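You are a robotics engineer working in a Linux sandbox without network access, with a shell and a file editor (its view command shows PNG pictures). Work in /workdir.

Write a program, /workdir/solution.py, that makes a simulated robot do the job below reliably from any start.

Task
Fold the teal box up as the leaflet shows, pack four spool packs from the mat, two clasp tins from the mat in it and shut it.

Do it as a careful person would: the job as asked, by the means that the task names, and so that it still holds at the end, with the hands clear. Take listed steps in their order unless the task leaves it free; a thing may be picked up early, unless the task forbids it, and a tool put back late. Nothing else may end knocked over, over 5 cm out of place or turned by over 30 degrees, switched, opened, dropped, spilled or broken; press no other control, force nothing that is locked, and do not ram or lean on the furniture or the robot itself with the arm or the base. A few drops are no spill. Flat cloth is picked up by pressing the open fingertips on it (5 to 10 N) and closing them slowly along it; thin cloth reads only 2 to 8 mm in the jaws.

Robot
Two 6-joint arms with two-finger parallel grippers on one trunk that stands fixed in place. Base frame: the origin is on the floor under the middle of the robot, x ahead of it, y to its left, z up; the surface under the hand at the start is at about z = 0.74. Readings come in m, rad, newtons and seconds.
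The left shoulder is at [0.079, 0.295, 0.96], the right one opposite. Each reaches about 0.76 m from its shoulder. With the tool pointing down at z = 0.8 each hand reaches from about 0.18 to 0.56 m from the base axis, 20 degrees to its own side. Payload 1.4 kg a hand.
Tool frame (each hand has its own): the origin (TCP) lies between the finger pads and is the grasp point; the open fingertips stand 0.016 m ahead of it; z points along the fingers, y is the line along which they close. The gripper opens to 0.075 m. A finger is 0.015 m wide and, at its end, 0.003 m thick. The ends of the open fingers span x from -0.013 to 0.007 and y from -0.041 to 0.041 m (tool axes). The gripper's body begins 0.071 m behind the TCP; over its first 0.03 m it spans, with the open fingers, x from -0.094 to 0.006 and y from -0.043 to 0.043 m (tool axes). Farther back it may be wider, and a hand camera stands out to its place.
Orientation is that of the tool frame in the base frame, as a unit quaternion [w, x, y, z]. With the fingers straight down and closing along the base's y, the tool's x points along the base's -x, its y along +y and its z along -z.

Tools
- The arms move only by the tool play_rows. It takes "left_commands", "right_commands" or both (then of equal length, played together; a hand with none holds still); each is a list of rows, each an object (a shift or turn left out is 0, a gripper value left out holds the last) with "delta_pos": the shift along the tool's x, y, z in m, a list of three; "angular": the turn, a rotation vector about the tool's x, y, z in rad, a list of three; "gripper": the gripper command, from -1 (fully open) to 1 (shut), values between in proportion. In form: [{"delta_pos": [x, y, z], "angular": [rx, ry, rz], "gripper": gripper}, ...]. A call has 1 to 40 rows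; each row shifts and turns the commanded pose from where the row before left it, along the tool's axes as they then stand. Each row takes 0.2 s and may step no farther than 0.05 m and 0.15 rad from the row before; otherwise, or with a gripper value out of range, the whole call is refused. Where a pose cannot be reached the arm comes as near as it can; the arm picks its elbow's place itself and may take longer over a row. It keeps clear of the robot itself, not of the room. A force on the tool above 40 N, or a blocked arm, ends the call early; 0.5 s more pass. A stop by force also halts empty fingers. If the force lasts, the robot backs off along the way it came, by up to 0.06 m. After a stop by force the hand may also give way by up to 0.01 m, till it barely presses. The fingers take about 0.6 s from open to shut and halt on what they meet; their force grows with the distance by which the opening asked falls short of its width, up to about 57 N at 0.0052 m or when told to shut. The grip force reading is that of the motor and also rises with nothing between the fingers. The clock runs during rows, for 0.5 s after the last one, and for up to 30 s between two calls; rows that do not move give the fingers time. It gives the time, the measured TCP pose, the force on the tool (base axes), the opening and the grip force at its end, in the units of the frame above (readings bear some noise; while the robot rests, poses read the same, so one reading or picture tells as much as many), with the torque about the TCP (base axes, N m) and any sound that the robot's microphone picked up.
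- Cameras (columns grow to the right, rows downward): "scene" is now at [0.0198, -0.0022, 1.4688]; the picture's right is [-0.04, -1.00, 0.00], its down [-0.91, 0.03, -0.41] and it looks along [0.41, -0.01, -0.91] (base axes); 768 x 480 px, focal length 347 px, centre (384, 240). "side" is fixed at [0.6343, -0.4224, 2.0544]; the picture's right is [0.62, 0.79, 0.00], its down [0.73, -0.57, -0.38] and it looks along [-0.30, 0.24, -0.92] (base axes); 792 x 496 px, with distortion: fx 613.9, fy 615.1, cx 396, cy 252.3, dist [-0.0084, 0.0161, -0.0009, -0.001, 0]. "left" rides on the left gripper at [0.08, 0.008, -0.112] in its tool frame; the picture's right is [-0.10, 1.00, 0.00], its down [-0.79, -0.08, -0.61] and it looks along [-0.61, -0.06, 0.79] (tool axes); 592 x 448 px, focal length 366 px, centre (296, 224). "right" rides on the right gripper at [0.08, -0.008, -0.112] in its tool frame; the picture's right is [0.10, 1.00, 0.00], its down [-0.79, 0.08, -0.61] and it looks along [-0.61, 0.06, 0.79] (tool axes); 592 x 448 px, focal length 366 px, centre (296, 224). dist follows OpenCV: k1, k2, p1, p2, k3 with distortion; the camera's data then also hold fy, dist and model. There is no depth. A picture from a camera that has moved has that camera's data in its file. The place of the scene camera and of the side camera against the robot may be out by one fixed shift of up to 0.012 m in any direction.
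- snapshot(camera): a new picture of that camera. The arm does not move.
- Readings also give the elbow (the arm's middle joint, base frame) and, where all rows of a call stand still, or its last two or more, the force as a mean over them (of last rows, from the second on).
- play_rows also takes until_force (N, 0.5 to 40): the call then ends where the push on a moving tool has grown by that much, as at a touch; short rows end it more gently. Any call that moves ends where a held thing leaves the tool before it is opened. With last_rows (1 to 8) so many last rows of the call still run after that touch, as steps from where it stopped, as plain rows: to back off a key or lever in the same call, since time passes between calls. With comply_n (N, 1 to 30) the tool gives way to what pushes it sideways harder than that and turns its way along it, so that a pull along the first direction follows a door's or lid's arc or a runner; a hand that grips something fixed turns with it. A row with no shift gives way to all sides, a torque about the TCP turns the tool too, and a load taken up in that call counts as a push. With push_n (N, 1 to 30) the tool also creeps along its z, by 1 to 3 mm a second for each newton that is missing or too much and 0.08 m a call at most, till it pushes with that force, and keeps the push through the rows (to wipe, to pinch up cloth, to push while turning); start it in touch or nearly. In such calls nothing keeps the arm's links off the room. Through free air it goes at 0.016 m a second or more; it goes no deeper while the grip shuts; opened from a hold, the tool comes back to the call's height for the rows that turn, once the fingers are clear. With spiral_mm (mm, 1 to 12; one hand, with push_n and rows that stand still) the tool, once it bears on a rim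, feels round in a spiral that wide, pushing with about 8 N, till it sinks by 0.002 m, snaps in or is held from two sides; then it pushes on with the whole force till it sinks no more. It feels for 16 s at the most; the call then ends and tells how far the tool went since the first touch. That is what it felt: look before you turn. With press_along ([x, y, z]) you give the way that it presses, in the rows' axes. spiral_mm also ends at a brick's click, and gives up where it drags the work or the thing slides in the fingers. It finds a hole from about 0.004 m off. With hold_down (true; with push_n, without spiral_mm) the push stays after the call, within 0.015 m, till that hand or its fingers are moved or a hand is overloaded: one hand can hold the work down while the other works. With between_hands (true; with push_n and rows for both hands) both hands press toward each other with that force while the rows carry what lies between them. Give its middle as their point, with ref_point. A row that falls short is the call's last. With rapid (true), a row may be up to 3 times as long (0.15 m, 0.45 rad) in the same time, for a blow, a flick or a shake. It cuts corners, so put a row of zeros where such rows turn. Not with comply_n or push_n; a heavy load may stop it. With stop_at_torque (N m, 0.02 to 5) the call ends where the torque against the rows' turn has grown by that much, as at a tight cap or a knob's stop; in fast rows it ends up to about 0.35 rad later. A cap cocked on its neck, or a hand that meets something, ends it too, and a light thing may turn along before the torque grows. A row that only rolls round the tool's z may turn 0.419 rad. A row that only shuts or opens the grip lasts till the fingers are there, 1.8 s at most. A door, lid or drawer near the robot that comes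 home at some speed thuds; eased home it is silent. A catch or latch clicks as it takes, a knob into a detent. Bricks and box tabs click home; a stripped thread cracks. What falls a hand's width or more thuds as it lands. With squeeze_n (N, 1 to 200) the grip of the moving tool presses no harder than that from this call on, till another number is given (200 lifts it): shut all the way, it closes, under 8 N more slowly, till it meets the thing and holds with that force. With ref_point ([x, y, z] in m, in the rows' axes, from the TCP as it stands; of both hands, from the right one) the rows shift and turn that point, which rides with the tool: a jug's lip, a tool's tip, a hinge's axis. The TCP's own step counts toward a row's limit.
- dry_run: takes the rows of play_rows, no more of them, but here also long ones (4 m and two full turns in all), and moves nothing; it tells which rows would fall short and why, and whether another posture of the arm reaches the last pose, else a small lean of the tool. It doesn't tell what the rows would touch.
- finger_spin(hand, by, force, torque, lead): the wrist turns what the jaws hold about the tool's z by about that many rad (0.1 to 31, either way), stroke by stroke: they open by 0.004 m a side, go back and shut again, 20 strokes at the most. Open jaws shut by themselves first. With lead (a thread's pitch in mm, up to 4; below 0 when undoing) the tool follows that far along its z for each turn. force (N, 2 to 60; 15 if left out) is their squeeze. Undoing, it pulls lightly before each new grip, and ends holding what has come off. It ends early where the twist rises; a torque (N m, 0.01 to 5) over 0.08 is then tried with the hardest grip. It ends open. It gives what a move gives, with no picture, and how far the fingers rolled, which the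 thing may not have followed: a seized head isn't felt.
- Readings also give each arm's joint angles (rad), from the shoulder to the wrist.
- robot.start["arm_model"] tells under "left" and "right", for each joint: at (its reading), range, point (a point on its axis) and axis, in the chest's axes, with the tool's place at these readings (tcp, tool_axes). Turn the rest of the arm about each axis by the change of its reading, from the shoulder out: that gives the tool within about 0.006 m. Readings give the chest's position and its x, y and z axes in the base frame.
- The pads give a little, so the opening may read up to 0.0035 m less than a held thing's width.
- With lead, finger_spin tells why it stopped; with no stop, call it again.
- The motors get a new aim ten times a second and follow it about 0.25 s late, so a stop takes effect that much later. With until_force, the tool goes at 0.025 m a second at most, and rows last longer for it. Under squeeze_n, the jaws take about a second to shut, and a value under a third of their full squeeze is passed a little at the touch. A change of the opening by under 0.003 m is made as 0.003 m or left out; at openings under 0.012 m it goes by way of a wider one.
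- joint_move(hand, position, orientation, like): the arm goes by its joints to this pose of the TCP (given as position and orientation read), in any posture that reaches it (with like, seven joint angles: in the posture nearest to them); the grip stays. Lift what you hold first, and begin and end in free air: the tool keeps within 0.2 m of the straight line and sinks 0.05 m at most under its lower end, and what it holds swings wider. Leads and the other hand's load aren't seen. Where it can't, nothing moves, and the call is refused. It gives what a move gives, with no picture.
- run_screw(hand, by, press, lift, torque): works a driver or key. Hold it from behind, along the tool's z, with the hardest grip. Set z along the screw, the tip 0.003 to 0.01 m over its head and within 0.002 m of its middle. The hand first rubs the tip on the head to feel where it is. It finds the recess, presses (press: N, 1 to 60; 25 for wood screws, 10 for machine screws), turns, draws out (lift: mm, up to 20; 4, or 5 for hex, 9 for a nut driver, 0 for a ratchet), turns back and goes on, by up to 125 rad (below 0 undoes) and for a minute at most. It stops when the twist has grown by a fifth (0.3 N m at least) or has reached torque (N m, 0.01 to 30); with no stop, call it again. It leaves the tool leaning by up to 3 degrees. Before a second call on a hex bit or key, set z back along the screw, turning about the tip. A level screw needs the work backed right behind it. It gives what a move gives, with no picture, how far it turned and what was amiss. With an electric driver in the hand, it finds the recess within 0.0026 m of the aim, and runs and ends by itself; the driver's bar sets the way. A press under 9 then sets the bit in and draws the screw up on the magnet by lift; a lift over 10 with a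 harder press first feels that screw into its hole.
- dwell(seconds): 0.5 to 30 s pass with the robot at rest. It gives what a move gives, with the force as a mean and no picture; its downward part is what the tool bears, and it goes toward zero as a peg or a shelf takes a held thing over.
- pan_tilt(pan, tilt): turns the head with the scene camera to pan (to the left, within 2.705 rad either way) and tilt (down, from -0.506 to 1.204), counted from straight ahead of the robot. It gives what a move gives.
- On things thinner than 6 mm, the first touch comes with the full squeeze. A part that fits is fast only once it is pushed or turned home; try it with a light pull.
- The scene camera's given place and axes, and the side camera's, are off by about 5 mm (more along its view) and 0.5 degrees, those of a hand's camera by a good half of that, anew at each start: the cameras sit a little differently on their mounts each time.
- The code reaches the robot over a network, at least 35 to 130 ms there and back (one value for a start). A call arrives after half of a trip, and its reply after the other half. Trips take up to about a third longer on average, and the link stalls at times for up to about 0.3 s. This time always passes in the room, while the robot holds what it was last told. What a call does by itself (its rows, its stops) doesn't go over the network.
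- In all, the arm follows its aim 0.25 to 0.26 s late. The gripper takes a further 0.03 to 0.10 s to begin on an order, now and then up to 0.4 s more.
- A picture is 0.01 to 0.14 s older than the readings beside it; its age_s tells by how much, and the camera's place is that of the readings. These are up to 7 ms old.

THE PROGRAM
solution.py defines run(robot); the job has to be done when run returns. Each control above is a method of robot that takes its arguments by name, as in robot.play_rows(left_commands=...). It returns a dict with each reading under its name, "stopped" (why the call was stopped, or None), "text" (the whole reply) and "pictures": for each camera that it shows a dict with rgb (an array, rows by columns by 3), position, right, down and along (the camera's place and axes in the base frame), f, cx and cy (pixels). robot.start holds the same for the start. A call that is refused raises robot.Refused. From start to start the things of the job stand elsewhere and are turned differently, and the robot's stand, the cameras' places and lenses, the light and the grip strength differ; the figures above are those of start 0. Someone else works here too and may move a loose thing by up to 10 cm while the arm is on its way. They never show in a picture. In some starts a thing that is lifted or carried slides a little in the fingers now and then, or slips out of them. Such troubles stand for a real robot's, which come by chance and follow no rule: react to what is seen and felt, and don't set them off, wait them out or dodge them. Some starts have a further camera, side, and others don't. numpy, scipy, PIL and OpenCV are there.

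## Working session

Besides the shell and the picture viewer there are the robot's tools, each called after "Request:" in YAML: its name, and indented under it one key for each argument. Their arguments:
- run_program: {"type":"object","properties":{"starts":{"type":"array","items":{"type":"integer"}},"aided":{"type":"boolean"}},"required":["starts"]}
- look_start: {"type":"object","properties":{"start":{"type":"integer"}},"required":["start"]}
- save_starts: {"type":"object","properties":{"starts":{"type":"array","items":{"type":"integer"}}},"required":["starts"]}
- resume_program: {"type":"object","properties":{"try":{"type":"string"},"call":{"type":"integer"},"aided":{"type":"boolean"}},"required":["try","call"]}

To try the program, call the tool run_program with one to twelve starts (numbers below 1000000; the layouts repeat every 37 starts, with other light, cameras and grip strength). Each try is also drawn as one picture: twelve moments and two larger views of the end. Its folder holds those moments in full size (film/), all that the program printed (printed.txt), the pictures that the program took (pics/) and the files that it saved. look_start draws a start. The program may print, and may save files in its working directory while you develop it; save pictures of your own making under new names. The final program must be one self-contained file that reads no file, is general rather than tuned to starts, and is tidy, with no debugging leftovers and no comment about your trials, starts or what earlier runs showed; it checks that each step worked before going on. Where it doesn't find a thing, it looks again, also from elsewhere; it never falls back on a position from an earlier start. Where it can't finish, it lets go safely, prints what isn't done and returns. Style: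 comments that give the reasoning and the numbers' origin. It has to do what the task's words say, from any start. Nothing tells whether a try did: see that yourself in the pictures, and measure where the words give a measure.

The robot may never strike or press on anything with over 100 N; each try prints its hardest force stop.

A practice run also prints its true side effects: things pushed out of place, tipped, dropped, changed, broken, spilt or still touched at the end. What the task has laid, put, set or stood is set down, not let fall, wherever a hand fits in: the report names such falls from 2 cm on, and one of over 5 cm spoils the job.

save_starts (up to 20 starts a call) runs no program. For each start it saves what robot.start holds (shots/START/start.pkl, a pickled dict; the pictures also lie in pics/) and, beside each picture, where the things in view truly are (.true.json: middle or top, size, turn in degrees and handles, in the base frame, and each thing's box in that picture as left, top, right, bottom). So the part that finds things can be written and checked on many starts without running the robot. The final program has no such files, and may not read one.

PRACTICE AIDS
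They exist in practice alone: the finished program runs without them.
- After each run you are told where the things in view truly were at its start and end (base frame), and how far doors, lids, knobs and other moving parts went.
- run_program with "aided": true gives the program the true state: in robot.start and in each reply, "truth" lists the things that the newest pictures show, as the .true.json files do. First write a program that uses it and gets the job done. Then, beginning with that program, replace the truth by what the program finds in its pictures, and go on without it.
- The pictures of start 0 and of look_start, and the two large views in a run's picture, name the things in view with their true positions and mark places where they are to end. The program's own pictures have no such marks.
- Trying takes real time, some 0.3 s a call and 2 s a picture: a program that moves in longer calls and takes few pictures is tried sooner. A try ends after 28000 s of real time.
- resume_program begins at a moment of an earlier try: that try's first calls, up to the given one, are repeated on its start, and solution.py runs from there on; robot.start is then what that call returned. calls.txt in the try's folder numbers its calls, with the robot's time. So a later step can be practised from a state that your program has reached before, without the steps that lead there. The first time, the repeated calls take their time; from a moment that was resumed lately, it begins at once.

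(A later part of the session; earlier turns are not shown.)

```bash
cd /workdir && wc -l src/* && cat src/p7*
```

```text
   108 src/p0_head.py
   335 src/p1_arm.py
    96 src/p2_box.py
   244 src/p3_view.py
    93 src/p4_items.py
   319 src/p5_bench.py
   299 src/p6_plan.py
   623 src/p7_fold.py
   184 src/p8_pack.py
   174 src/p9_main.py
  2475 total


# -------------------------------------------------------------------- strokes

PAD = 0.003  # the fingertips stand this much farther apart than the opening reads
OPEN = WIDE + PAD
AXLE = np.array([0, BOARD / 2])
SINK = -0.004  # aiming this far into what is touched covers the error of the hand's height
GENTLY = 0.004  # m a row at touch-down; faster, the knock reads near the 40 N stop
# A crease yields at about 0.2 N m, a fresh one at half as much again. Held for 5 s, it then
# rests at 0.59 of the angle it was bent to: a right angle takes 152 degrees.
HOLD = 25  # rows


class Crease:
    """A hinge line on the table and how a hand stands to it, with its jaws closing across the line.

    Points and forces in the plane across it are (outward, up). A tilt lifts the outer finger.
    """

    def __init__(self, place, outward, length, way):
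        self.origin, self.outward, self.length = np.r_[place, 0], np.r_[outward, 0], length
        self.axis, self.flip = cross(self.outward, UP), way.flip
        self.R = upright(self.axis * way.flip, way.lean)

    def space(self, vector):
        return self.outward * vector[0] + UP * vector[1]

    def jaws(self, inner, outer, on_inner=(0, 0), on_outer=(0, 0), shut=None):
        """Both fingertips and the force that each is to give; shut: a span to ask for instead of theirs."""
        across, a, b = np.subtract(outer, inner), self.space(on_inner), self.space(on_outer)
        gap = max(0, (np.hypot(*across) if shut is None else shut) - PAD)
        return Aim(self.origin + self.space(inner + across / 2), turn(self.axis, bearing(across)) @ self.R, gap,
                   wrench(a + b, cross(self.space(across / 2), b - a)))

    def finger(self, outer, tilt, force=(0, 0), span=PAD):
        """Only the outer fingertip works."""
        return self.jaws(outer - span * ray(tilt), outer, on_outer=force)

    def pinch(self, depth, tilt, span, height=SINK, press=0, pull=0, share=1, shut=None):
        """The inner fingertip presses on the card, depth inside the hinge."""
        inner, force = np.array([-depth, BOARD + height + 0.002 * max(0, ray(tilt)[1])]), np.array([-pull, -press])
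        return self.jaws(inner, inner + span * ray(tilt), force * (1 + share) / 2, force * (1 - share) / 2, shut)

    def astride(self, tilt, radius, span=PAD, press=0):
        """The panel lies between the fingers and along them, their tips at a radius from the hinge."""
        along, half = ray(90 + tilt), ray(tilt) * span / 2
        middle, force = AXLE + radius * along, -press * (along + (0, 1)) / 4
        return self.jaws(middle - half, middle + half, force, force)

    def tips(self, hand):
        """Where the inner and the outer fingertip are."""
        p, R, gap, _ = hand.pose()
        half = -self.flip * R[:, 1] * (gap + PAD) / 2
        return [np.array([(tip - self.origin) @ self.outward, tip[2]]) for tip in (p - half, p + half)]

    def measure(self, hand):
        """Depth, tilt and span, as pinch takes them."""
        inner, outer = self.tips(hand)
        return -inner[0], bearing(outer - inner), np.hypot(*(outer - inner))


def land(hand, crease, depth, span, press, over=0):
    """Set the inner fingertip on the card and the outer one on the table; gives depth, tilt and the press to keep."""
    tilt = -np.degrees(BOARD / span)
    hand.come(crease.pinch(depth, tilt, span, 0.035 + over))
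    hand.go([crease.pinch(depth, tilt, span, 0.008)], speed=0.01)
    depth -= crease.measure(hand)[0] - depth  # friction leaves the tips some mm off; now that can be read
    hand.go([crease.pinch(depth, tilt, span), crease.pinch(depth, tilt, span, press=press, share=0.3)], speed=GENTLY)
    # Jaws that shut along the table add some 13 N to the reading, which has to stay under the 40 N stop.
    return crease.measure(hand)[0], tilt, press - max(0, hand.load() - 22)


def let_go(hand, crease, press):
    depth, tilt, span = crease.measure(hand)
    depth = max(depth, 0)
    hand.relax()
    hand.go([crease.pinch(depth, tilt * 0.8, min(OPEN, span + 0.025), press=press / 3),
             crease.pinch(depth + 0.004, tilt / 2, OPEN, 0.004), crease.pinch(depth + 0.008, 0, OPEN, 0.012),
             crease.pinch(depth + 0.008, 0, OPEN, 0.06)], closing=0.012, turning=0.14, squeeze_n=200)


def prise(hand, crease, span, press, squeeze, pull, shut_by, top):
    """Lift a flat panel by friction on its cut edge, while the inner fingertip keeps the card down."""
    depth, tilt, eased = land(hand, crease, span - crease.length - 0.0065, span, press)
    shut = depth + crease.length - shut_by
    hand.go([crease.pinch(depth, tilt, span, press=eased, pull=pull, share=0.3, shut=shut)] * 3,
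            closing=0.005, squeeze_n=squeeze)
    depth, _, span = crease.measure(hand)
    hand.go([crease.pinch(depth, t, span, press=np.interp(t, (0, 6), (eased, press)), pull=pull, shut=shut)
             for t in np.arange(tilt + 1, top, 1.3)], closing=1, squeeze_n=squeeze)


def crack(hand, crease):
    """Take a fresh crease over its peak; the long pinch bears more before the edge slips."""
    prise(hand, crease, min(OPEN, crease.length + 0.03), press=19, squeeze=14, pull=4, shut_by=0.012, top=15)
    let_go(hand, crease, 19)


def lift(hand, crease, angle, top=42):
    """With the inner fingertip in the crease itself, the panel turns with the hand like a gripped bar."""
    rise = crease.length * ray(max(angle, 5))
    # The squeeze is only as hard as the inner fingertip's friction bears, till the panel rises against it.
    press, squeeze = (19, 14) if angle < 4 else (15, 12)
    depth, tilt, eased = land(hand, crease, 0.01, crease.length + 0.017, press, rise[1])
    grip = {'pull': 3.5, 'shut': rise[0] - 0.005}
    hand.go([crease.pinch(depth, tilt, crease.length + 0.017, press=eased, share=0.6, **grip)] * 3,
            closing=0.0045, squeeze_n=squeeze)
    depth, _, span = crease.measure(hand)
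    aims = [crease.pinch(depth, t, span, press=np.interp(t, (0, 6, 12, 36), (eased, press, press, 11)), **grip)
            for t in np.linspace(tilt, top, 20)[1:]]
    hand.go(aims + aims[-1:] * 8, closing=1, squeeze_n=squeeze)
    let_go(hand, crease, 11)


def overbend(hand, crease, radius, top):
    """Holding the upright panel by its faces, lay it over inward and come back."""
    aims = [crease.astride(t, radius, press=5) for t in np.linspace(0, top, 14)]
    hand.go(aims + aims[-1:] * HOLD, turning=0.11)
    hand.go([crease.astride(top / 2, radius, press=2), crease.astride(0, radius + 0.002),
             crease.astride(0, radius + 0.004, 0.043), crease.astride(0, crease.length + 0.025, 0.043)],
            speed=0.02, turning=0.12, closing=0.012)


def erect(hand, crease, angle, top):
    """Shut the jaws round a slanting panel while rising: its edge rides up the outer finger."""
    out, up = crease.length * ray(angle)
    overlap, span = min(0.026, up - 0.001), out + 0.02
    height = up - 0.001 - overlap
    hand.come(crease.pinch(0.008, -2, span, 0.03 + up))
    hand.go([crease.pinch(0.008, -2, span, height + 0.008)], speed=0.01)
    depth = 0.016 - crease.measure(hand)[0]
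    hand.go([crease.pinch(depth, -2, span, height - 0.001, press=0 if height > 0 else 3)], speed=0.003)
    aims = []
    for now in np.r_[np.arange(span - 0.004, 0.004, -0.0035), PAD]:
        edge = crease.length * ray(max(angle, bearing((now - PAD, overlap))))
        outer = min(edge[0] + BOARD / 2, (out + now) / 2 + 0.002)
        aims.append(crease.pinch(now - outer, -2, now, edge[1] - overlap - 0.007, press=4, share=0))
    hand.go(aims, closing=1, squeeze_n=200)
    overbend(hand, crease, crease.length - overlap - 0.003, top)


def take_upright(hand, crease, radius, squeeze=200):
    hand.come(crease.astride(0, crease.length + 0.025, 0.048))
    hand.go([crease.astride(0, radius, 0.048), crease.astride(0, radius)], closing=0.012, squeeze_n=squeeze)


def hand_room(card, script):
    """How near to these points of the card a one-handed stroke brings the hand."""
    return min((card.query(centres)[0] - radii).min() for aim, in script for centres, radii in [hand_in_space(aim)])


def outer_panel(name, state, tries):
    """The next step for a side wall, a wing or the flap."""
    angle, panel = state[name], PANELS[name]
    # slack: how far from its middle the panel still has its full length
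    length, slack = {'wall': (WALL, 0), 'wing': (WING, 0.02), 'flap': (FLAP, 0.03)}[name.split()[-1]]
    # The flap only has to lead into the box; it gets its last bend as the lid shuts.
    full = 22 if name == 'flap' else 63 if angle > 60 else 61
    others = box_points(state, [other for other in PANELS if other != name])
    standing = cKDTree(others[(others[:, 2] > 0.012) & bool(slack)])

    def stroke(hand):
        top, along = hand.way.spot
        crease = Crease((panel.hinge + along * cross(panel.outward, UP))[:2], panel.outward[:2], length, hand.way)
        if angle < 4 and tries % 2:
            crack(hand, crease)
        elif angle < 17:  # any flatter, and the jaws of erect jam on the edge
            lift(hand, crease, angle)
        elif angle < 58:
            erect(hand, crease, angle, top)
        else:
            take_upright(hand, crease, length / 2)
            overbend(hand, crease, length / 2, top)

    def hindered(way):
        """A way costs more if it brings the hand within 0.01 of the panels that stand already on the lid."""
        room = hand_room(standing, rehearse(stroke, [way])[::3])
        return way._replace(cost=way.cost + abs(way.spot[1]) + np.clip(30 * (0.01 - room), 0, 0.6))

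    # Where no hand reaches the full bend, a part of it at least gives a wall to carry the box by.
    bends = [(0, full, {})] + [(0.5, 25, {name: 65})] * bool(17 <= angle < 58 and name.endswith('wall'))
    leans = {0: 0, 15: 0.07, 30: 0.15, **({-12: 0.06} if angle < 17 else {43: 0.7})}  # and their costs
    ways = [min(hindered(Way(cost + leans[lean], flip, lean, (top, along), rest)) for along in {-slack, 0, slack})
            for cost, top, rest in bends for flip in (1, -1) for lean in leans]
    leaves = {name: angle + 16 if angle < 17 else 0.59 * (90 + full)}
    if angle >= 17:  # a side wall's ears meet the flat panels beside them and are bent back a little
        leaves.update({ear: -8 for ear in HINGED if PANELS[ear].parent == name})
    return Step(name, stroke, [ways], EITHER_HAND, leaves)


def pin_ways(spots, state):
    """Shut fingers that press on one of these spots, from any side that the box leaves free."""
    card, ways = cKDTree(box_points(state)), []
    for spot, heading, lean in product(spots, range(0, 360, 60), (12, 30)):
        aim = Aim(np.array(spot), upright(np.r_[ray(heading), 0], lean), 0)
        centres, radii = hand_in_space(aim)
        if (card.query(centres)[0] - radii)[centres[:, 2] > spot[2] + 0.015].min() > 0.006:
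            ways.append(Way(lean / 600, spot=aim))
    return ways


def pin(hand, aim, press):
    hand.come(raised(aim, 0.08))
    hand.go([raised(aim, 0.008)], speed=0.012)
    hand.go([raised(aim, SINK), raised(aim, SINK)._replace(push=wrench(-UP * press))], speed=GENTLY)


def unpin(hand):
    aim = hand.aim._replace(push=NO_PUSH)
    hand.go([aim, raised(aim, 0.08)], speed=0.02)


def fold_ear(name, state, tries):
    """Grip the ear by its faces and roll the wrist, while the other hand keeps the blank from turning."""
    end, which, _ = name.split()
    s, t = ENDS[end], 1 if which == 'front' else -1
    corner, wall, angle = np.array([s * SIDE_HINGE, t * EAR_HINGE, BOARD / 2]), state[end + ' wall'], state[name]
    top = 153 + (4 * tries if angle > 60 else 0)

    def stroke(hand, helper):
        flip, lean = hand.way.flip, hand.way.lean

        def on_ear(wall, angle, gap=0, height=0, torque=0):
            tilt = turn(Y * -s, wall)
            up, inward = tilt @ X * s, tilt @ UP
            along = Y * t * ray(angle)[0] + inward * ray(angle)[1]
            # The fingers widen toward the tool's -x; that side has to stay clear of the wall.
            p = corner + up * (0.029 + height) + along * (0.05 if flip > 0 else 0.043)
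            R = np.array([along * flip, cross(-up, along * flip), -up]).T @ turn(Y, -lean)
            return Aim(p, R, gap, wrench((0, 0, 0), cross(Y * t, inward) * torque))

        hand.come(on_ear(wall, angle, 0.04, 0.045))
        pin(helper, helper.way.spot, 11)
        hand.go([on_ear(wall, angle, 0.04)] + [on_ear(wall, angle)] * 2, closing=0.012, squeeze_n=200)
        aims = [on_ear(87, a, torque=0.25) for a in np.arange(top, angle, -6)[::-1]]
        hand.go(aims + aims[-1:] * HOLD, turning=0.12)
        hand.go([on_ear(87, a) for a in np.linspace(top, 90, 8)] + [on_ear(87, 90, 0.025), on_ear(87, 90, 0.025, 0.045)],
                turning=0.14, closing=0.012)
        unpin(helper)

    grips = [Way(0.02 * (flip < 0) + lean / 400, flip, lean) for flip in (1, -1) for lean in (0, 10, 20)]
    spots = [(x, y, BOARD) for x in (-0.055, 0.055) for y in (0.175, 0.12, -0.19, -0.27)
             if np.hypot(x - corner[0], y - corner[1]) > 0.095]
    return Step(name, stroke, [grips, pin_ways(spots, state)], EITHER_WAY_ROUND, {name: 0.59 * top})


# The front is a chain of three panels. Its strokes are made from outside by a hand that leans
# far out (LOW), so that its finger gets under the card and the edge slides along it.
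LOW = -50
FRONT = TOP_HINGE - FRONT_HINGE
FRONT_WAYS = [Way(0, -1, 20), Way(0.1, -1, 8), Way(0.1, -1, 30)]
RIGHT_AND_LEFT, LEFT_AND_RIGHT = [('right', 'left')], [('left', 'right')]


def crease_wall_top(state):
    """Of two fresh creases only the first to yield is bent, and that has to be the wall top's. One hand
    prises up the edge; the other gets under it and bends it up while the first pins the front wall."""
    length = INNER_END - TOP_HINGE

    def stroke(hand, helper):
        own = Crease((-0.028, TOP_HINGE), (0, 1), length, hand.way)
        beside = Crease((0.052, TOP_HINGE), (0, 1), length, helper.way)

        def free(tip):
            return beside.finger(np.array(tip), LOW, span=0.04)

        def under(angle, share):
            tip = AXLE + length * ray(angle) + BOARD / 2 * ray(angle - 90) - 0.013 * ray(max(angle, 90 + LOW))
            return beside.finger(tip, LOW, share * 4.7 * ray(angle + 90), 0.04)

        helper.come(free((0.11, 0.07)))
        prise(hand, own, OPEN, press=17, squeeze=12, pull=3, shut_by=0.01, top=17)
        helper.go([free((0.078, 0.02))])
        helper.go([free((0.066, 0.007)), free((0.052, 0.007)), under(19, 0)], speed=0.007)
        # The inner fingertip may have crept over the crease, so the pin is set anew, well behind it.
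        depth, _, span = own.measure(hand)
        hand.relax()
        hand.go([own.pinch(depth + 0.002, 17, min(OPEN, span + 0.012), press=8), own.pinch(depth + 0.004, 17, OPEN, 0.01),
< truncated lines 292-366 >
... tabs scrape over the base to their slots, and both have to click."""
    for inner, tilt, push in (((-0.03, 0.018), -10, (5, -3)), ((-0.031, 0.012), -4, (4, -3))):
        outer = inner + ray(tilt) * (BOARD / 2 - inner[0]) / ray(tilt)[0]
        hand.go([crease.jaws(inner, outer, push, (-4, 0))], speed=0.006, closing=0.007)

    def astride(span, height, press=0):
        return crease.jaws((out - max(span, 0.01), height), (out, height), shut=span)._replace(push=wrench(-UP * press))

    out = crease.tips(hand)[1][0]
    for span in (0.024, 0.019, 0.015, 0.012):
        hand.go([astride(span, 0.011, 3)] * 3, squeeze_n=200)
    # The jaws' own friction would keep the tabs from dropping, so they push down while they squeeze:
    # hard and low to bring the tabs over the slots, then lightly from higher up to stroke them in.
    for squeeze, height in ((26, 0.016), (14, 0.03), (34, 0.016), (18, 0.03)):
        if hand.clicks() < 2:
            out = sum(crease.tips(hand))[0] / 2 + 0.005
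            hand.go([astride(0.019, 0.012), astride(0.019, height)], squeeze_n=200)
            hand.go([astride(PAD, height)] * 5 + [astride(PAD, height - 0.005, 16)] * 6
                    + [astride(PAD, height - 0.005)] * 2, closing=1, squeeze_n=squeeze)
            hand.relax()
    # Wide open, lest an inner wall that did not catch hooks on the finger.
    aim = astride(0.01, 0.012)._replace(gap=0.065)
    hand.go([aim, raised(aim, 0.09)], squeeze_n=200)


def tuck_front(state):
    """The outer finger stands the front wall up, the inner one folds the inner wall down over the ears."""
    start = min(state['front wall'], 66)

    def tip(wall):
        return AXLE + FRONT * ray(wall) + BOARD / 2 * ray(wall - 90) - 0.012 * ray(max(wall, 90 + LOW))

    def stroke(hand, helper):
        crease = Crease((0, FRONT_HINGE), (0, 1), FRONT, hand.way)
        braced = brace(helper)
        first = np.maximum(tip(start) - (0, 0.008), 0.006)
        hand.come(crease.finger(first + (0.05, 0.08), LOW, span=OPEN))
        hand.go([crease.finger(first + shift, LOW, span=OPEN) for shift in ((0.04, 0.03), (0.025, 0), (0, 0))])
        trim = np.zeros(2)
        for walls in (np.linspace(start, 70, 4), np.linspace(70, 86, 4)):
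            hand.go([crease.finger(tip(wall), LOW, 4.4 * ray(wall + 90) + trim, OPEN) for wall in walls[1:]])
            trim = np.clip(trim + 150 * (tip(walls[-1]) - crease.tips(hand)[1]), -3, 3)
        lift_by = trim[1]
        # slope: of the inner wall, below level. Past 90 the front wall would lever the ears inward.
        for slope, wall, force in ((-30, 87, 0), (-15, 87, 1), (0, 88, 3), (15, 89, 6), (30, 90, 7), (45, 90, 7)):
            ridge = AXLE + FRONT * ray(wall) - (INNER_HINGE - TOP_HINGE) * ray(min(slope, 5))
            inner = ridge - np.interp(slope, (0, 56), (0.03, 0.034)) * ray(slope) + BOARD / 2 * ray(90 + slope)
            across, normal = ray(np.interp(slope, (-25, 0, 30, 60), (LOW, -36, -24, -12))), ray(wall - 90)
            outer = inner + across * ((AXLE - inner) @ normal + BOARD / 2) / (across @ normal)
            on_inner = force * ray(slope - 90)
            # The outer finger gives what is then missing of the front crease's 0.2 N m.
            on_outer = max(0, (0.2 - inner[0] * on_inner[1] + inner[1] * on_inner[0]) / max(0.03, outer[1]))
            on_outer = -on_outer * normal * np.interp(slope, (0, 55), (1, 0.7)) + (0, lift_by)
            hand.go([crease.jaws(inner, outer, on_inner, on_outer)], closing=0.007)
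            lift_by = np.clip(lift_by + 150 * (outer - crease.tips(hand)[1])[1], -6, 3)
        unbrace(helper, braced)
        helper.leave()
        squeeze_home(hand, crease)

    return Step('inner wall', stroke, [FRONT_WAYS, BRACE_WAYS], LEFT_AND_RIGHT, {'front wall': 90, **TUCKED})


def seat_front(tries):
    """For an inner wall that is down but has not caught: press on the wall top, or squeeze again."""
    def press(hand):
        # The fingertips lie across the wall and a little aslant, so that they bear on its inner edge.
        ridge = np.array([0, FRONT_HINGE - 0.006 + 0.003 * hand.way.flip, FRONT + 0.005])
        pin(hand, Aim(ridge, upright(Y * hand.way.flip, hand.way.lean), 0.03), 20)
        hand.go([hand.aim] * 10)
        unpin(hand)

    def squeeze(hand):
        crease = Crease((0, FRONT_HINGE), (0, 1), FRONT, hand.way)
        hand.come(crease.jaws((-0.048, 0.085), (0.015, 0.085)))
        hand.go([crease.jaws((-0.048, 0.02), (0.015, 0.018))], speed=0.01)
        squeeze_home(hand, crease)

    if tries % 2:
        stroke, ways = squeeze, [Way(lean / 300, flip, lean) for flip in (1, -1) for lean in (10, 20)]
    else:
        stroke, ways = press, [Way(0, -1, 3), Way(0.05, -1, 12), Way(0, 1, -3), Way(0.05, 1, -12)]
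    return Step('tabs', stroke, [ways], EITHER_HAND, {'front wall': 90, **TUCKED})


def lid_end(wall, lid):
    """Where the lid ends, seen from the back wall's hinge."""
    return AXLE + (-FRONT_HINGE - LID_HINGE) * ray(wall) + LID * ray(wall + lid)


def raise_back_wall(state):
    """Lift the lid by its flap while the other hand pins the base: the back wall's crease bears the most."""
    def stroke(hand, helper):
        crease = Crease((-0.02, -FRONT_HINGE), (0, -1), FLAP, hand.way)

        def holding(wall, tilt, radius=0.022, span=PAD, share=1):
            middle, half = lid_end(wall, wall / 10) + radius * ray(90 + tilt), ray(tilt) * span / 2
            return crease.jaws(middle - half, middle + half, *[share * 0.7 * ray(wall + 90)] * 2)

        start, tilt = state['back wall'], np.clip(state['flap'] - 90, -12, 10)
        hand.come(holding(start, tilt, 0.07, 0.05, 0))
        pin(helper, helper.way.spot, 11)
        hand.go([holding(start, tilt, span=0.05, share=0), holding(start, 0, share=0)], closing=0.012, squeeze_n=200)
        aims = [holding(wall, np.interp(wall, (35, 88), (10, 38))) for wall in np.linspace(start, 88, 23)]
        hand.go(aims + aims[-1:] * 15)
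        hand.go([holding(75, 45), holding(62, 30, share=0.3), holding(52, 25, share=0),
                 holding(52, 25, span=0.043, share=0), holding(52, 25, 0.075, 0.043, 0)], closing=0.012)
        unpin(helper)

    spots = [(x, y, BOARD) for x in (-0.04, 0.04) for y in (0, 0.025)]
    grips = [Way(0, 1, 22), Way(0.05, 1, 10), Way(0.05, 1, 32)]
    return Step('back wall', stroke, [grips, pin_ways(spots, state)], RIGHT_AND_LEFT,
                {'back wall': 35, 'lid': 0, 'flap': state['flap']})


def slide(state, target):
    """Take the box to a pose by an upright side wall; a flat blank is dragged, and cannot be turned."""
    here, there = frame_of(state), Frame(*target)
    walls = [end for end in ENDS if state[end + ' wall'] > 58]

    def moved(aim, share):
        between = Frame(*(pose_of(state) + (target - pose_of(state)) * share))
        return here.inward(between.outward(aim))

    def carry(hand):
        end, y = hand.way.spot
        crease = Crease((ENDS[end] * SIDE_HINGE, y), (ENDS[end], 0), WALL, hand.way)
        held, out = crease.astride(0, 0.032), WALL * ray(state[end + ' wall'])[0]  # the wall may still lean out
        around = crease.jaws((-0.02, held.p[2]), (out + 0.02, held.p[2]))
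        hand.come(raised(around, 0.043))
        hand.go([around, held], closing=0.01, squeeze_n=25)
        hand.go([moved(held, share) for share in np.linspace(0.2, 1, 5)], speed=0.012, turning=0.05)
        hand.go([moved(raised(around, height), 1) for height in (0, 0.048)], closing=0.01, squeeze_n=200)

    def drag(hand):
        # The fingertips hold on card a little better than card holds on the table, and need that much push.
        aim, course = raised(hand.way.spot, SINK), here.R.T @ (there.origin - here.origin)
        push = wrench(12 * (0.5 * course / max(np.linalg.norm(course), 0.001) - UP))
        pin(hand, hand.way.spot, 12)
        hand.go([moved(aim, share)._replace(push=push) for share in (0, 0.5, 1, 1)], speed=0.008)
        unpin(hand)

    leaves = dict(zip(('x', 'y', 'yaw'), target))
    if walls:
        ways = [Way(lean / 300 + abs(y), flip, lean, (end, y)) for end in walls for y in (0, -0.035, 0.035)
                for flip in (1, -1) for lean in (0, 22)]
        if state['back wall'] > 15:  # the lid may stand in the way, even of all grips
            lid = cKDTree(box_points(state, ['lid', 'flap', 'near wing', 'far wing']))
            ways = [way for way in ways if hand_room(lid, rehearse(carry, [way])[:3]) > 0.008]
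        return Step('carry', carry, [ways], EITHER_HAND, leaves)
    spots = [(x, -0.06, BOARD) for x in (-0.04, 0.04)]
    return Step('drag', drag, [pin_ways(spots, state)], EITHER_HAND, leaves)


SHUT = {'back wall': 89, 'lid': 92, 'flap': 87}


def sweep_lid(hand, helper, start, rest):
    """One finger sweeps the lid over from behind, while the other hand pins the box by a packed item."""
    back = Crease((-0.01, -FRONT_HINGE), (0, -1), LID, hand.way)

    def behind(angle, force, off=0):
        """angle: of the lid, from where it lay flat. The back wall yields first, up to its stop."""
        wall, slope = min(90, angle - max(0, angle - 50) * 0.2), np.interp(angle, (35, 90, 150), (65, 68, 58))
        along, short = max(angle, slope), np.interp(angle, (100, 155), (0.022, 0.06))
        tip = lid_end(wall, angle - wall) - short * ray(along) + (0.005 + off) * ray(along - 90)
        return back.finger(tip, slope - 90, force * ray(angle + 90))

    top = Crease((rest.x, rest.y + 0.008), (0, 1), LID, helper.way)
    pin(helper, top.finger(np.array([0, rest.foot + rest.kind.height]), -40), 9)
    hand.come(behind(start + 8, 0, 0.09))
    hand.go([behind(start, 0, 0.03), behind(start, 0)])
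    hand.go([behind(angle, 1.5 if angle < 100 else 2.5) for angle in np.arange(130, start - 6, -5)[::-1]])
    aim = helper.aim._replace(push=NO_PUSH)
    helper.go([aim, shifted(aim, (0, 0.045, 0.035)), shifted(aim, (0, 0.15, 0.06))], speed=0.02)
    hand.go([behind(angle, 2.5) for angle in (134, 138, 143)])
    if hand.pose().p[2] > hand.aim.p[2] + 0.011:
        raise Setback('the wings do not go in')


def stand_back_wall(hand, helper):
    """A lid that has been down once gives before the back wall does, and its wings would catch on
    the ears. So it is pushed close to its crease, while the other hand backs the front wall."""
    back = Crease((-0.01, -FRONT_HINGE), (0, -1), LID, hand.way)
    front = Crease((0, FRONT_HINGE), (0, 1), LID, helper.way)

    def at_root(wall, off=0):
        lid, force = np.interp(wall, (45, 90), (50, 60)), np.interp(wall, (45, 90), (0, 5))
        tip = lid_end(wall, lid) - (LID - 0.008) * ray(wall + lid) + (0.003 + off) * ray(wall + lid - 90)
        return back.finger(tip, np.interp(wall, (50, 75), (-42, -28)), force * ray(wall + lid + 82))

    away, near, against = (front.finger(np.array(tip), -40) for tip in ((0.08, 0.08), (0.025, 0.03), (0.003, 0.03)))
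    helper.come(away)
    helper.go([near, against], speed=0.01)
    hand.come(raised(at_root(35, 0.08), 0.05))
    hand.go([at_root(35, 0.02)])
    hand.go([at_root(wall) for wall in np.linspace(35, 90, 16)] + [at_root(90)] * 3)
    helper.go([near, shifted(away, (0, 0.05, 0))])


def tuck_lid(hand, helper, bent):
    """The lid leans over the box, its flap bent by that angle. The other hand takes it over, leads
    the flap inside and presses the lid down, while the hand that brought it there backs the box."""
    back = Crease((-0.01, -FRONT_HINGE), (0, -1), LID, hand.way)
    front = Crease((0, FRONT_HINGE), (0, 1), LID, helper.way)
    trim, lack = np.zeros(3), np.clip(56 - bent, 0, 12) / 12

    def backing(out, up, force=0):
        return back.finger(np.array([out, up]), -15, (-force, 0))

    def on_lid(slope, short, off=0):
        """slope: of the lid, above level."""
        return (-2 * FRONT_HINGE, WALL + 0.002) + (LID - short) * ray(slope) + (0.002 + off) * ray(slope + 90)

    def on_flap(slope, flap, radius, force, press=1, off=0):
        # On a flap that is too straight the finger slides toward the crease, so it sets out nearer the edge.
        radius += lack * np.interp(slope, (14, 26), (0, 0.011))
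        outer = on_lid(slope, 0, -0.002) + radius * ray(slope - flap) + (0.002 + off) * ray(slope - flap + 90)
        return front.jaws(on_lid(slope, 0.016, off), outer, press * ray(slope - 90), force * ray(slope - flap - 90))

    def pressing(slope, force):
        return front.jaws(on_lid(slope, 0.016), on_lid(slope, 0.016) + 0.05 * ray(-13), (0, -force))

    def lead(aim, backed=None, gain=0.5):
        helper.go([shifted(aim, trim)], partner=None if backed is None else backing(0.006, 0.035, backed),
                  speed=0.007, closing=0.006)
        trim[:] = np.clip(trim + gain * (aim.p - helper.pose().p), -0.012, 0.012)

    near = on_flap(32, 68 - 14 * lack, 0.028, 0, 0, 0.012)
    helper.come(shifted(near, (0, 0.11, 0.05)))  # the way to the flap leads over its edge
    helper.go([shifted(near, (0, 0.02, 0.035))])
    lead(near)
    lead(on_flap(31, 70 - 8 * lack, 0.028, lack, 0.7))
    hand.go([shifted(hand.aim, (0, -0.02, 0.025))._replace(push=NO_PUSH), backing(0.035, 0.09),
             backing(0.025, 0.035), backing(0.007, 0.035)])
    # The flap's edge clears the inner wall only from 98 degrees on; past 115 it would stay bent too far.
    # It is kept bent till it is 0.02 deep in the box, as the lid bobs up when the flap is let go.
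    for slope, flap, radius, force in ((29, 85, 0.028, 1.5), (26, 100, 0.028, 3), (22, 108, 0.028, 4), (18, 108, 0.028, 4),
                                       (14, 106, 0.025, 4), (11, 102, 0.02, 3), (8, 98, 0.015, 3)):
        lead(on_flap(slope, flap, radius, force, 1 if slope > 12 else 2), 0.7 * force)
    for slope, force in ((6, 2), (2, 3), (0, 5), (0, 8)):
        lead(pressing(slope, force), 3, 0.3)
    helper.go([helper.aim] * HOLD)
    aim = helper.aim._replace(push=NO_PUSH)
    helper.go([aim, raised(aim, 0.04)], speed=0.004)
    hand.go([backing(0.03, 0.035), backing(0.04, 0.12)], speed=0.008)


def shut_lid(state, packed):
    start = state['back wall'] + state['lid']
    rest = min(packed, key=lambda item: (item.kind is not PACK, abs(item.y) > 0.03, item.x))

    def stroke(hand, helper):
        if start < 82:
            sweep_lid(hand, helper, start, rest)
        else:
            stand_back_wall(hand, helper)
        tuck_lid(hand, helper, state['flap'])

    sweeps = [Way(0, 1, 22), Way(0.05, 1, 10), Way(0.05, 1, 32)]
    return Step('lid', stroke, [sweeps, [Way(0, -1, 13), Way(0.05, -1, 3), Way(0.05, -1, 25)]], RIGHT_AND_LEFT, SHUT)


def press_lid(state):
    """For a lid whose flap is inside but not all the way down."""
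    def stroke(hand):
        pin(hand, hand.way.spot, 8)
        hand.go([hand.aim] * HOLD)
        unpin(hand)

    return Step('lid', stroke, [pin_ways([(0, 0.05, WALL + BOARD)], {**state, **SHUT})], EITHER_HAND, SHUT)
```

```bash
cd /workdir && sed -n 288,370p src/p7_fold.py
```

```text
                {'front wall': state['front wall'], 'wall top': 28, 'inner wall': 0})


BRACE_WAYS = [Way(0, -1, 24), Way(0.05, -1, 33)]


def brace(hand):
    """One fingertip pins the base, the other keeps the near wall from being pushed open."""
    crease = Crease((-SIDE_HINGE, -0.035), (-1, 0), WALL, hand.way)
    hand.come(crease.pinch(0.051, 0, OPEN, 0.085))
    hand.go([crease.pinch(0.051, 0, OPEN, 0.008)], speed=0.012)
    hand.go([crease.pinch(0.051, 3, OPEN), crease.pinch(0.051, 3, OPEN, press=16)], speed=GENTLY)
    depth = crease.measure(hand)[0]
    # Only up to a right angle: leaning in, the wall's edge would be in the wall top's way.
    hand.go([crease.pinch(depth, 3, depth + PAD + 0.0035, press=16)])
    return crease


def unbrace(hand, crease):
    depth = crease.measure(hand)[0]
    clear = crease.pinch(depth, 0, OPEN, 0.004)
    back = -clear.R[:, 2] * (1, 1, 0)
    hand.go([crease.pinch(depth, 0, OPEN, -0.002), clear, clear._replace(p=clear.p + UP * 0.07 + back * 0.03),
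             clear._replace(p=clear.p + UP * 0.09 + back * 0.12)], closing=0.012)


def fold_front_over(state):
    """One finger sweeps the whole front up against the ears, and the wall top on over them."""
    start, length = max(0, state['front wall']), INNER_END - TOP_HINGE
    bent = state['wall top'] + state['inner wall']

    def tip(wall, top):
        # Till the front stands, an error of the force shows as one of the overlap; so that is ample at first.
        overlap = np.interp(wall + top, (130, 180), (0.021, 0.015))
        return (AXLE + FRONT * ray(wall) + length * ray(wall + top) + 0.004 * ray(wall + top - 90)
                - overlap * ray(max(wall + top, 90 + LOW)))

    def stroke(hand, helper):
        crease = Crease((0.014, FRONT_HINGE), (0, 1), FRONT, hand.way)  # off the middle, clear of the helper

        def pushing(point, force=(0, 0)):
            return crease.finger(point, LOW, force, 0.055)  # the other finger has to stay clear of the card's edge

        braced = brace(helper)
        first = np.array([tip(start, bent)[0], max(0.011, tip(start, bent)[1] - 0.008)])
        hand.come(pushing(first + (0.07, 0.08)))
        hand.go([pushing(first + shift) for shift in ((0.05, 0.02), (0.035, 0), (0, 0))], speed=0.012)
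        # Under the force that lifts the front wall, the wall top gives by some 22 degrees.
        stages = [(8, bent + 15, 2.6), *[(wall, bent + 22, force) for wall, force in ((22, 3.4), (42, 3), (65, 3), (86, 3))],
                  (89, max(62, bent + 22), 4.6), (89, 80, 5.5), (89, 97, 5.8), (89, 108, 6.3)]
        last, trim = (start, bent), np.zeros(2)
        for *angles, force in (stage for stage in stages if stage[0] > start):
            hand.go([pushing(tip(wall, top), force * ray(wall + top + 90) + trim)
                     for wall, top in np.linspace(last, angles, 5)[1:]])
            # The creases' forces are only roughly known; what is missing shows as a lag of the finger.
            last, trim = angles, np.clip(trim + 80 * (tip(*angles) - crease.tips(hand)[1]), -2, 2)
        hand.go([pushing(tip(*last), 6.3 * ray(sum(last) + 90) + trim)] * 15)
        hand.go([pushing(tip(88, 70), 3 * ray(250)), pushing(tip(70, 60), 2 * ray(220)),
                 pushing(tip(50, 52)), pushing(tip(50, 52) + (0.04, 0.04))])
        unbrace(helper, braced)

    return Step('front wall', stroke, [FRONT_WAYS, BRACE_WAYS], LEFT_AND_RIGHT,
                {'front wall': 52, 'wall top': 56, 'inner wall': 5})


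def squeeze_home(hand, crease):
    """The tabs scrape over the base to their slots, and both have to click."""
    for inner, tilt, push in (((-0.03, 0.018), -10, (5, -3)), ((-0.031, 0.012), -4, (4, -3))):
        outer = inner + ray(tilt) * (BOARD / 2 - inner[0]) / ray(tilt)[0]
        hand.go([crease.jaws(inner, outer, push, (-4, 0))], speed=0.006, closing=0.007)

    def astride(span, height, press=0):
        return crease.jaws((out - max(span, 0.01), height), (out, height), shut=span)._replace(push=wrench(-UP * press))

    out = crease.tips(hand)[1][0]
    for span in (0.024, 0.019, 0.015, 0.012):
        hand.go([astride(span, 0.011, 3)] * 3, squeeze_n=200)
    # The jaws' own friction would keep the tabs from dropping, so they push down while they squeeze:
    # hard and low to bring the tabs over the slots, then lightly from higher up to stroke them in.
    for squeeze, height in ((26, 0.016), (14, 0.03), (34, 0.016), (18, 0.03)):
        if hand.clicks() < 2:
            out = sum(crease.tips(hand))[0] / 2 + 0.005
            hand.go([astride(0.019, 0.012), astride(0.019, height)], squeeze_n=200)
```

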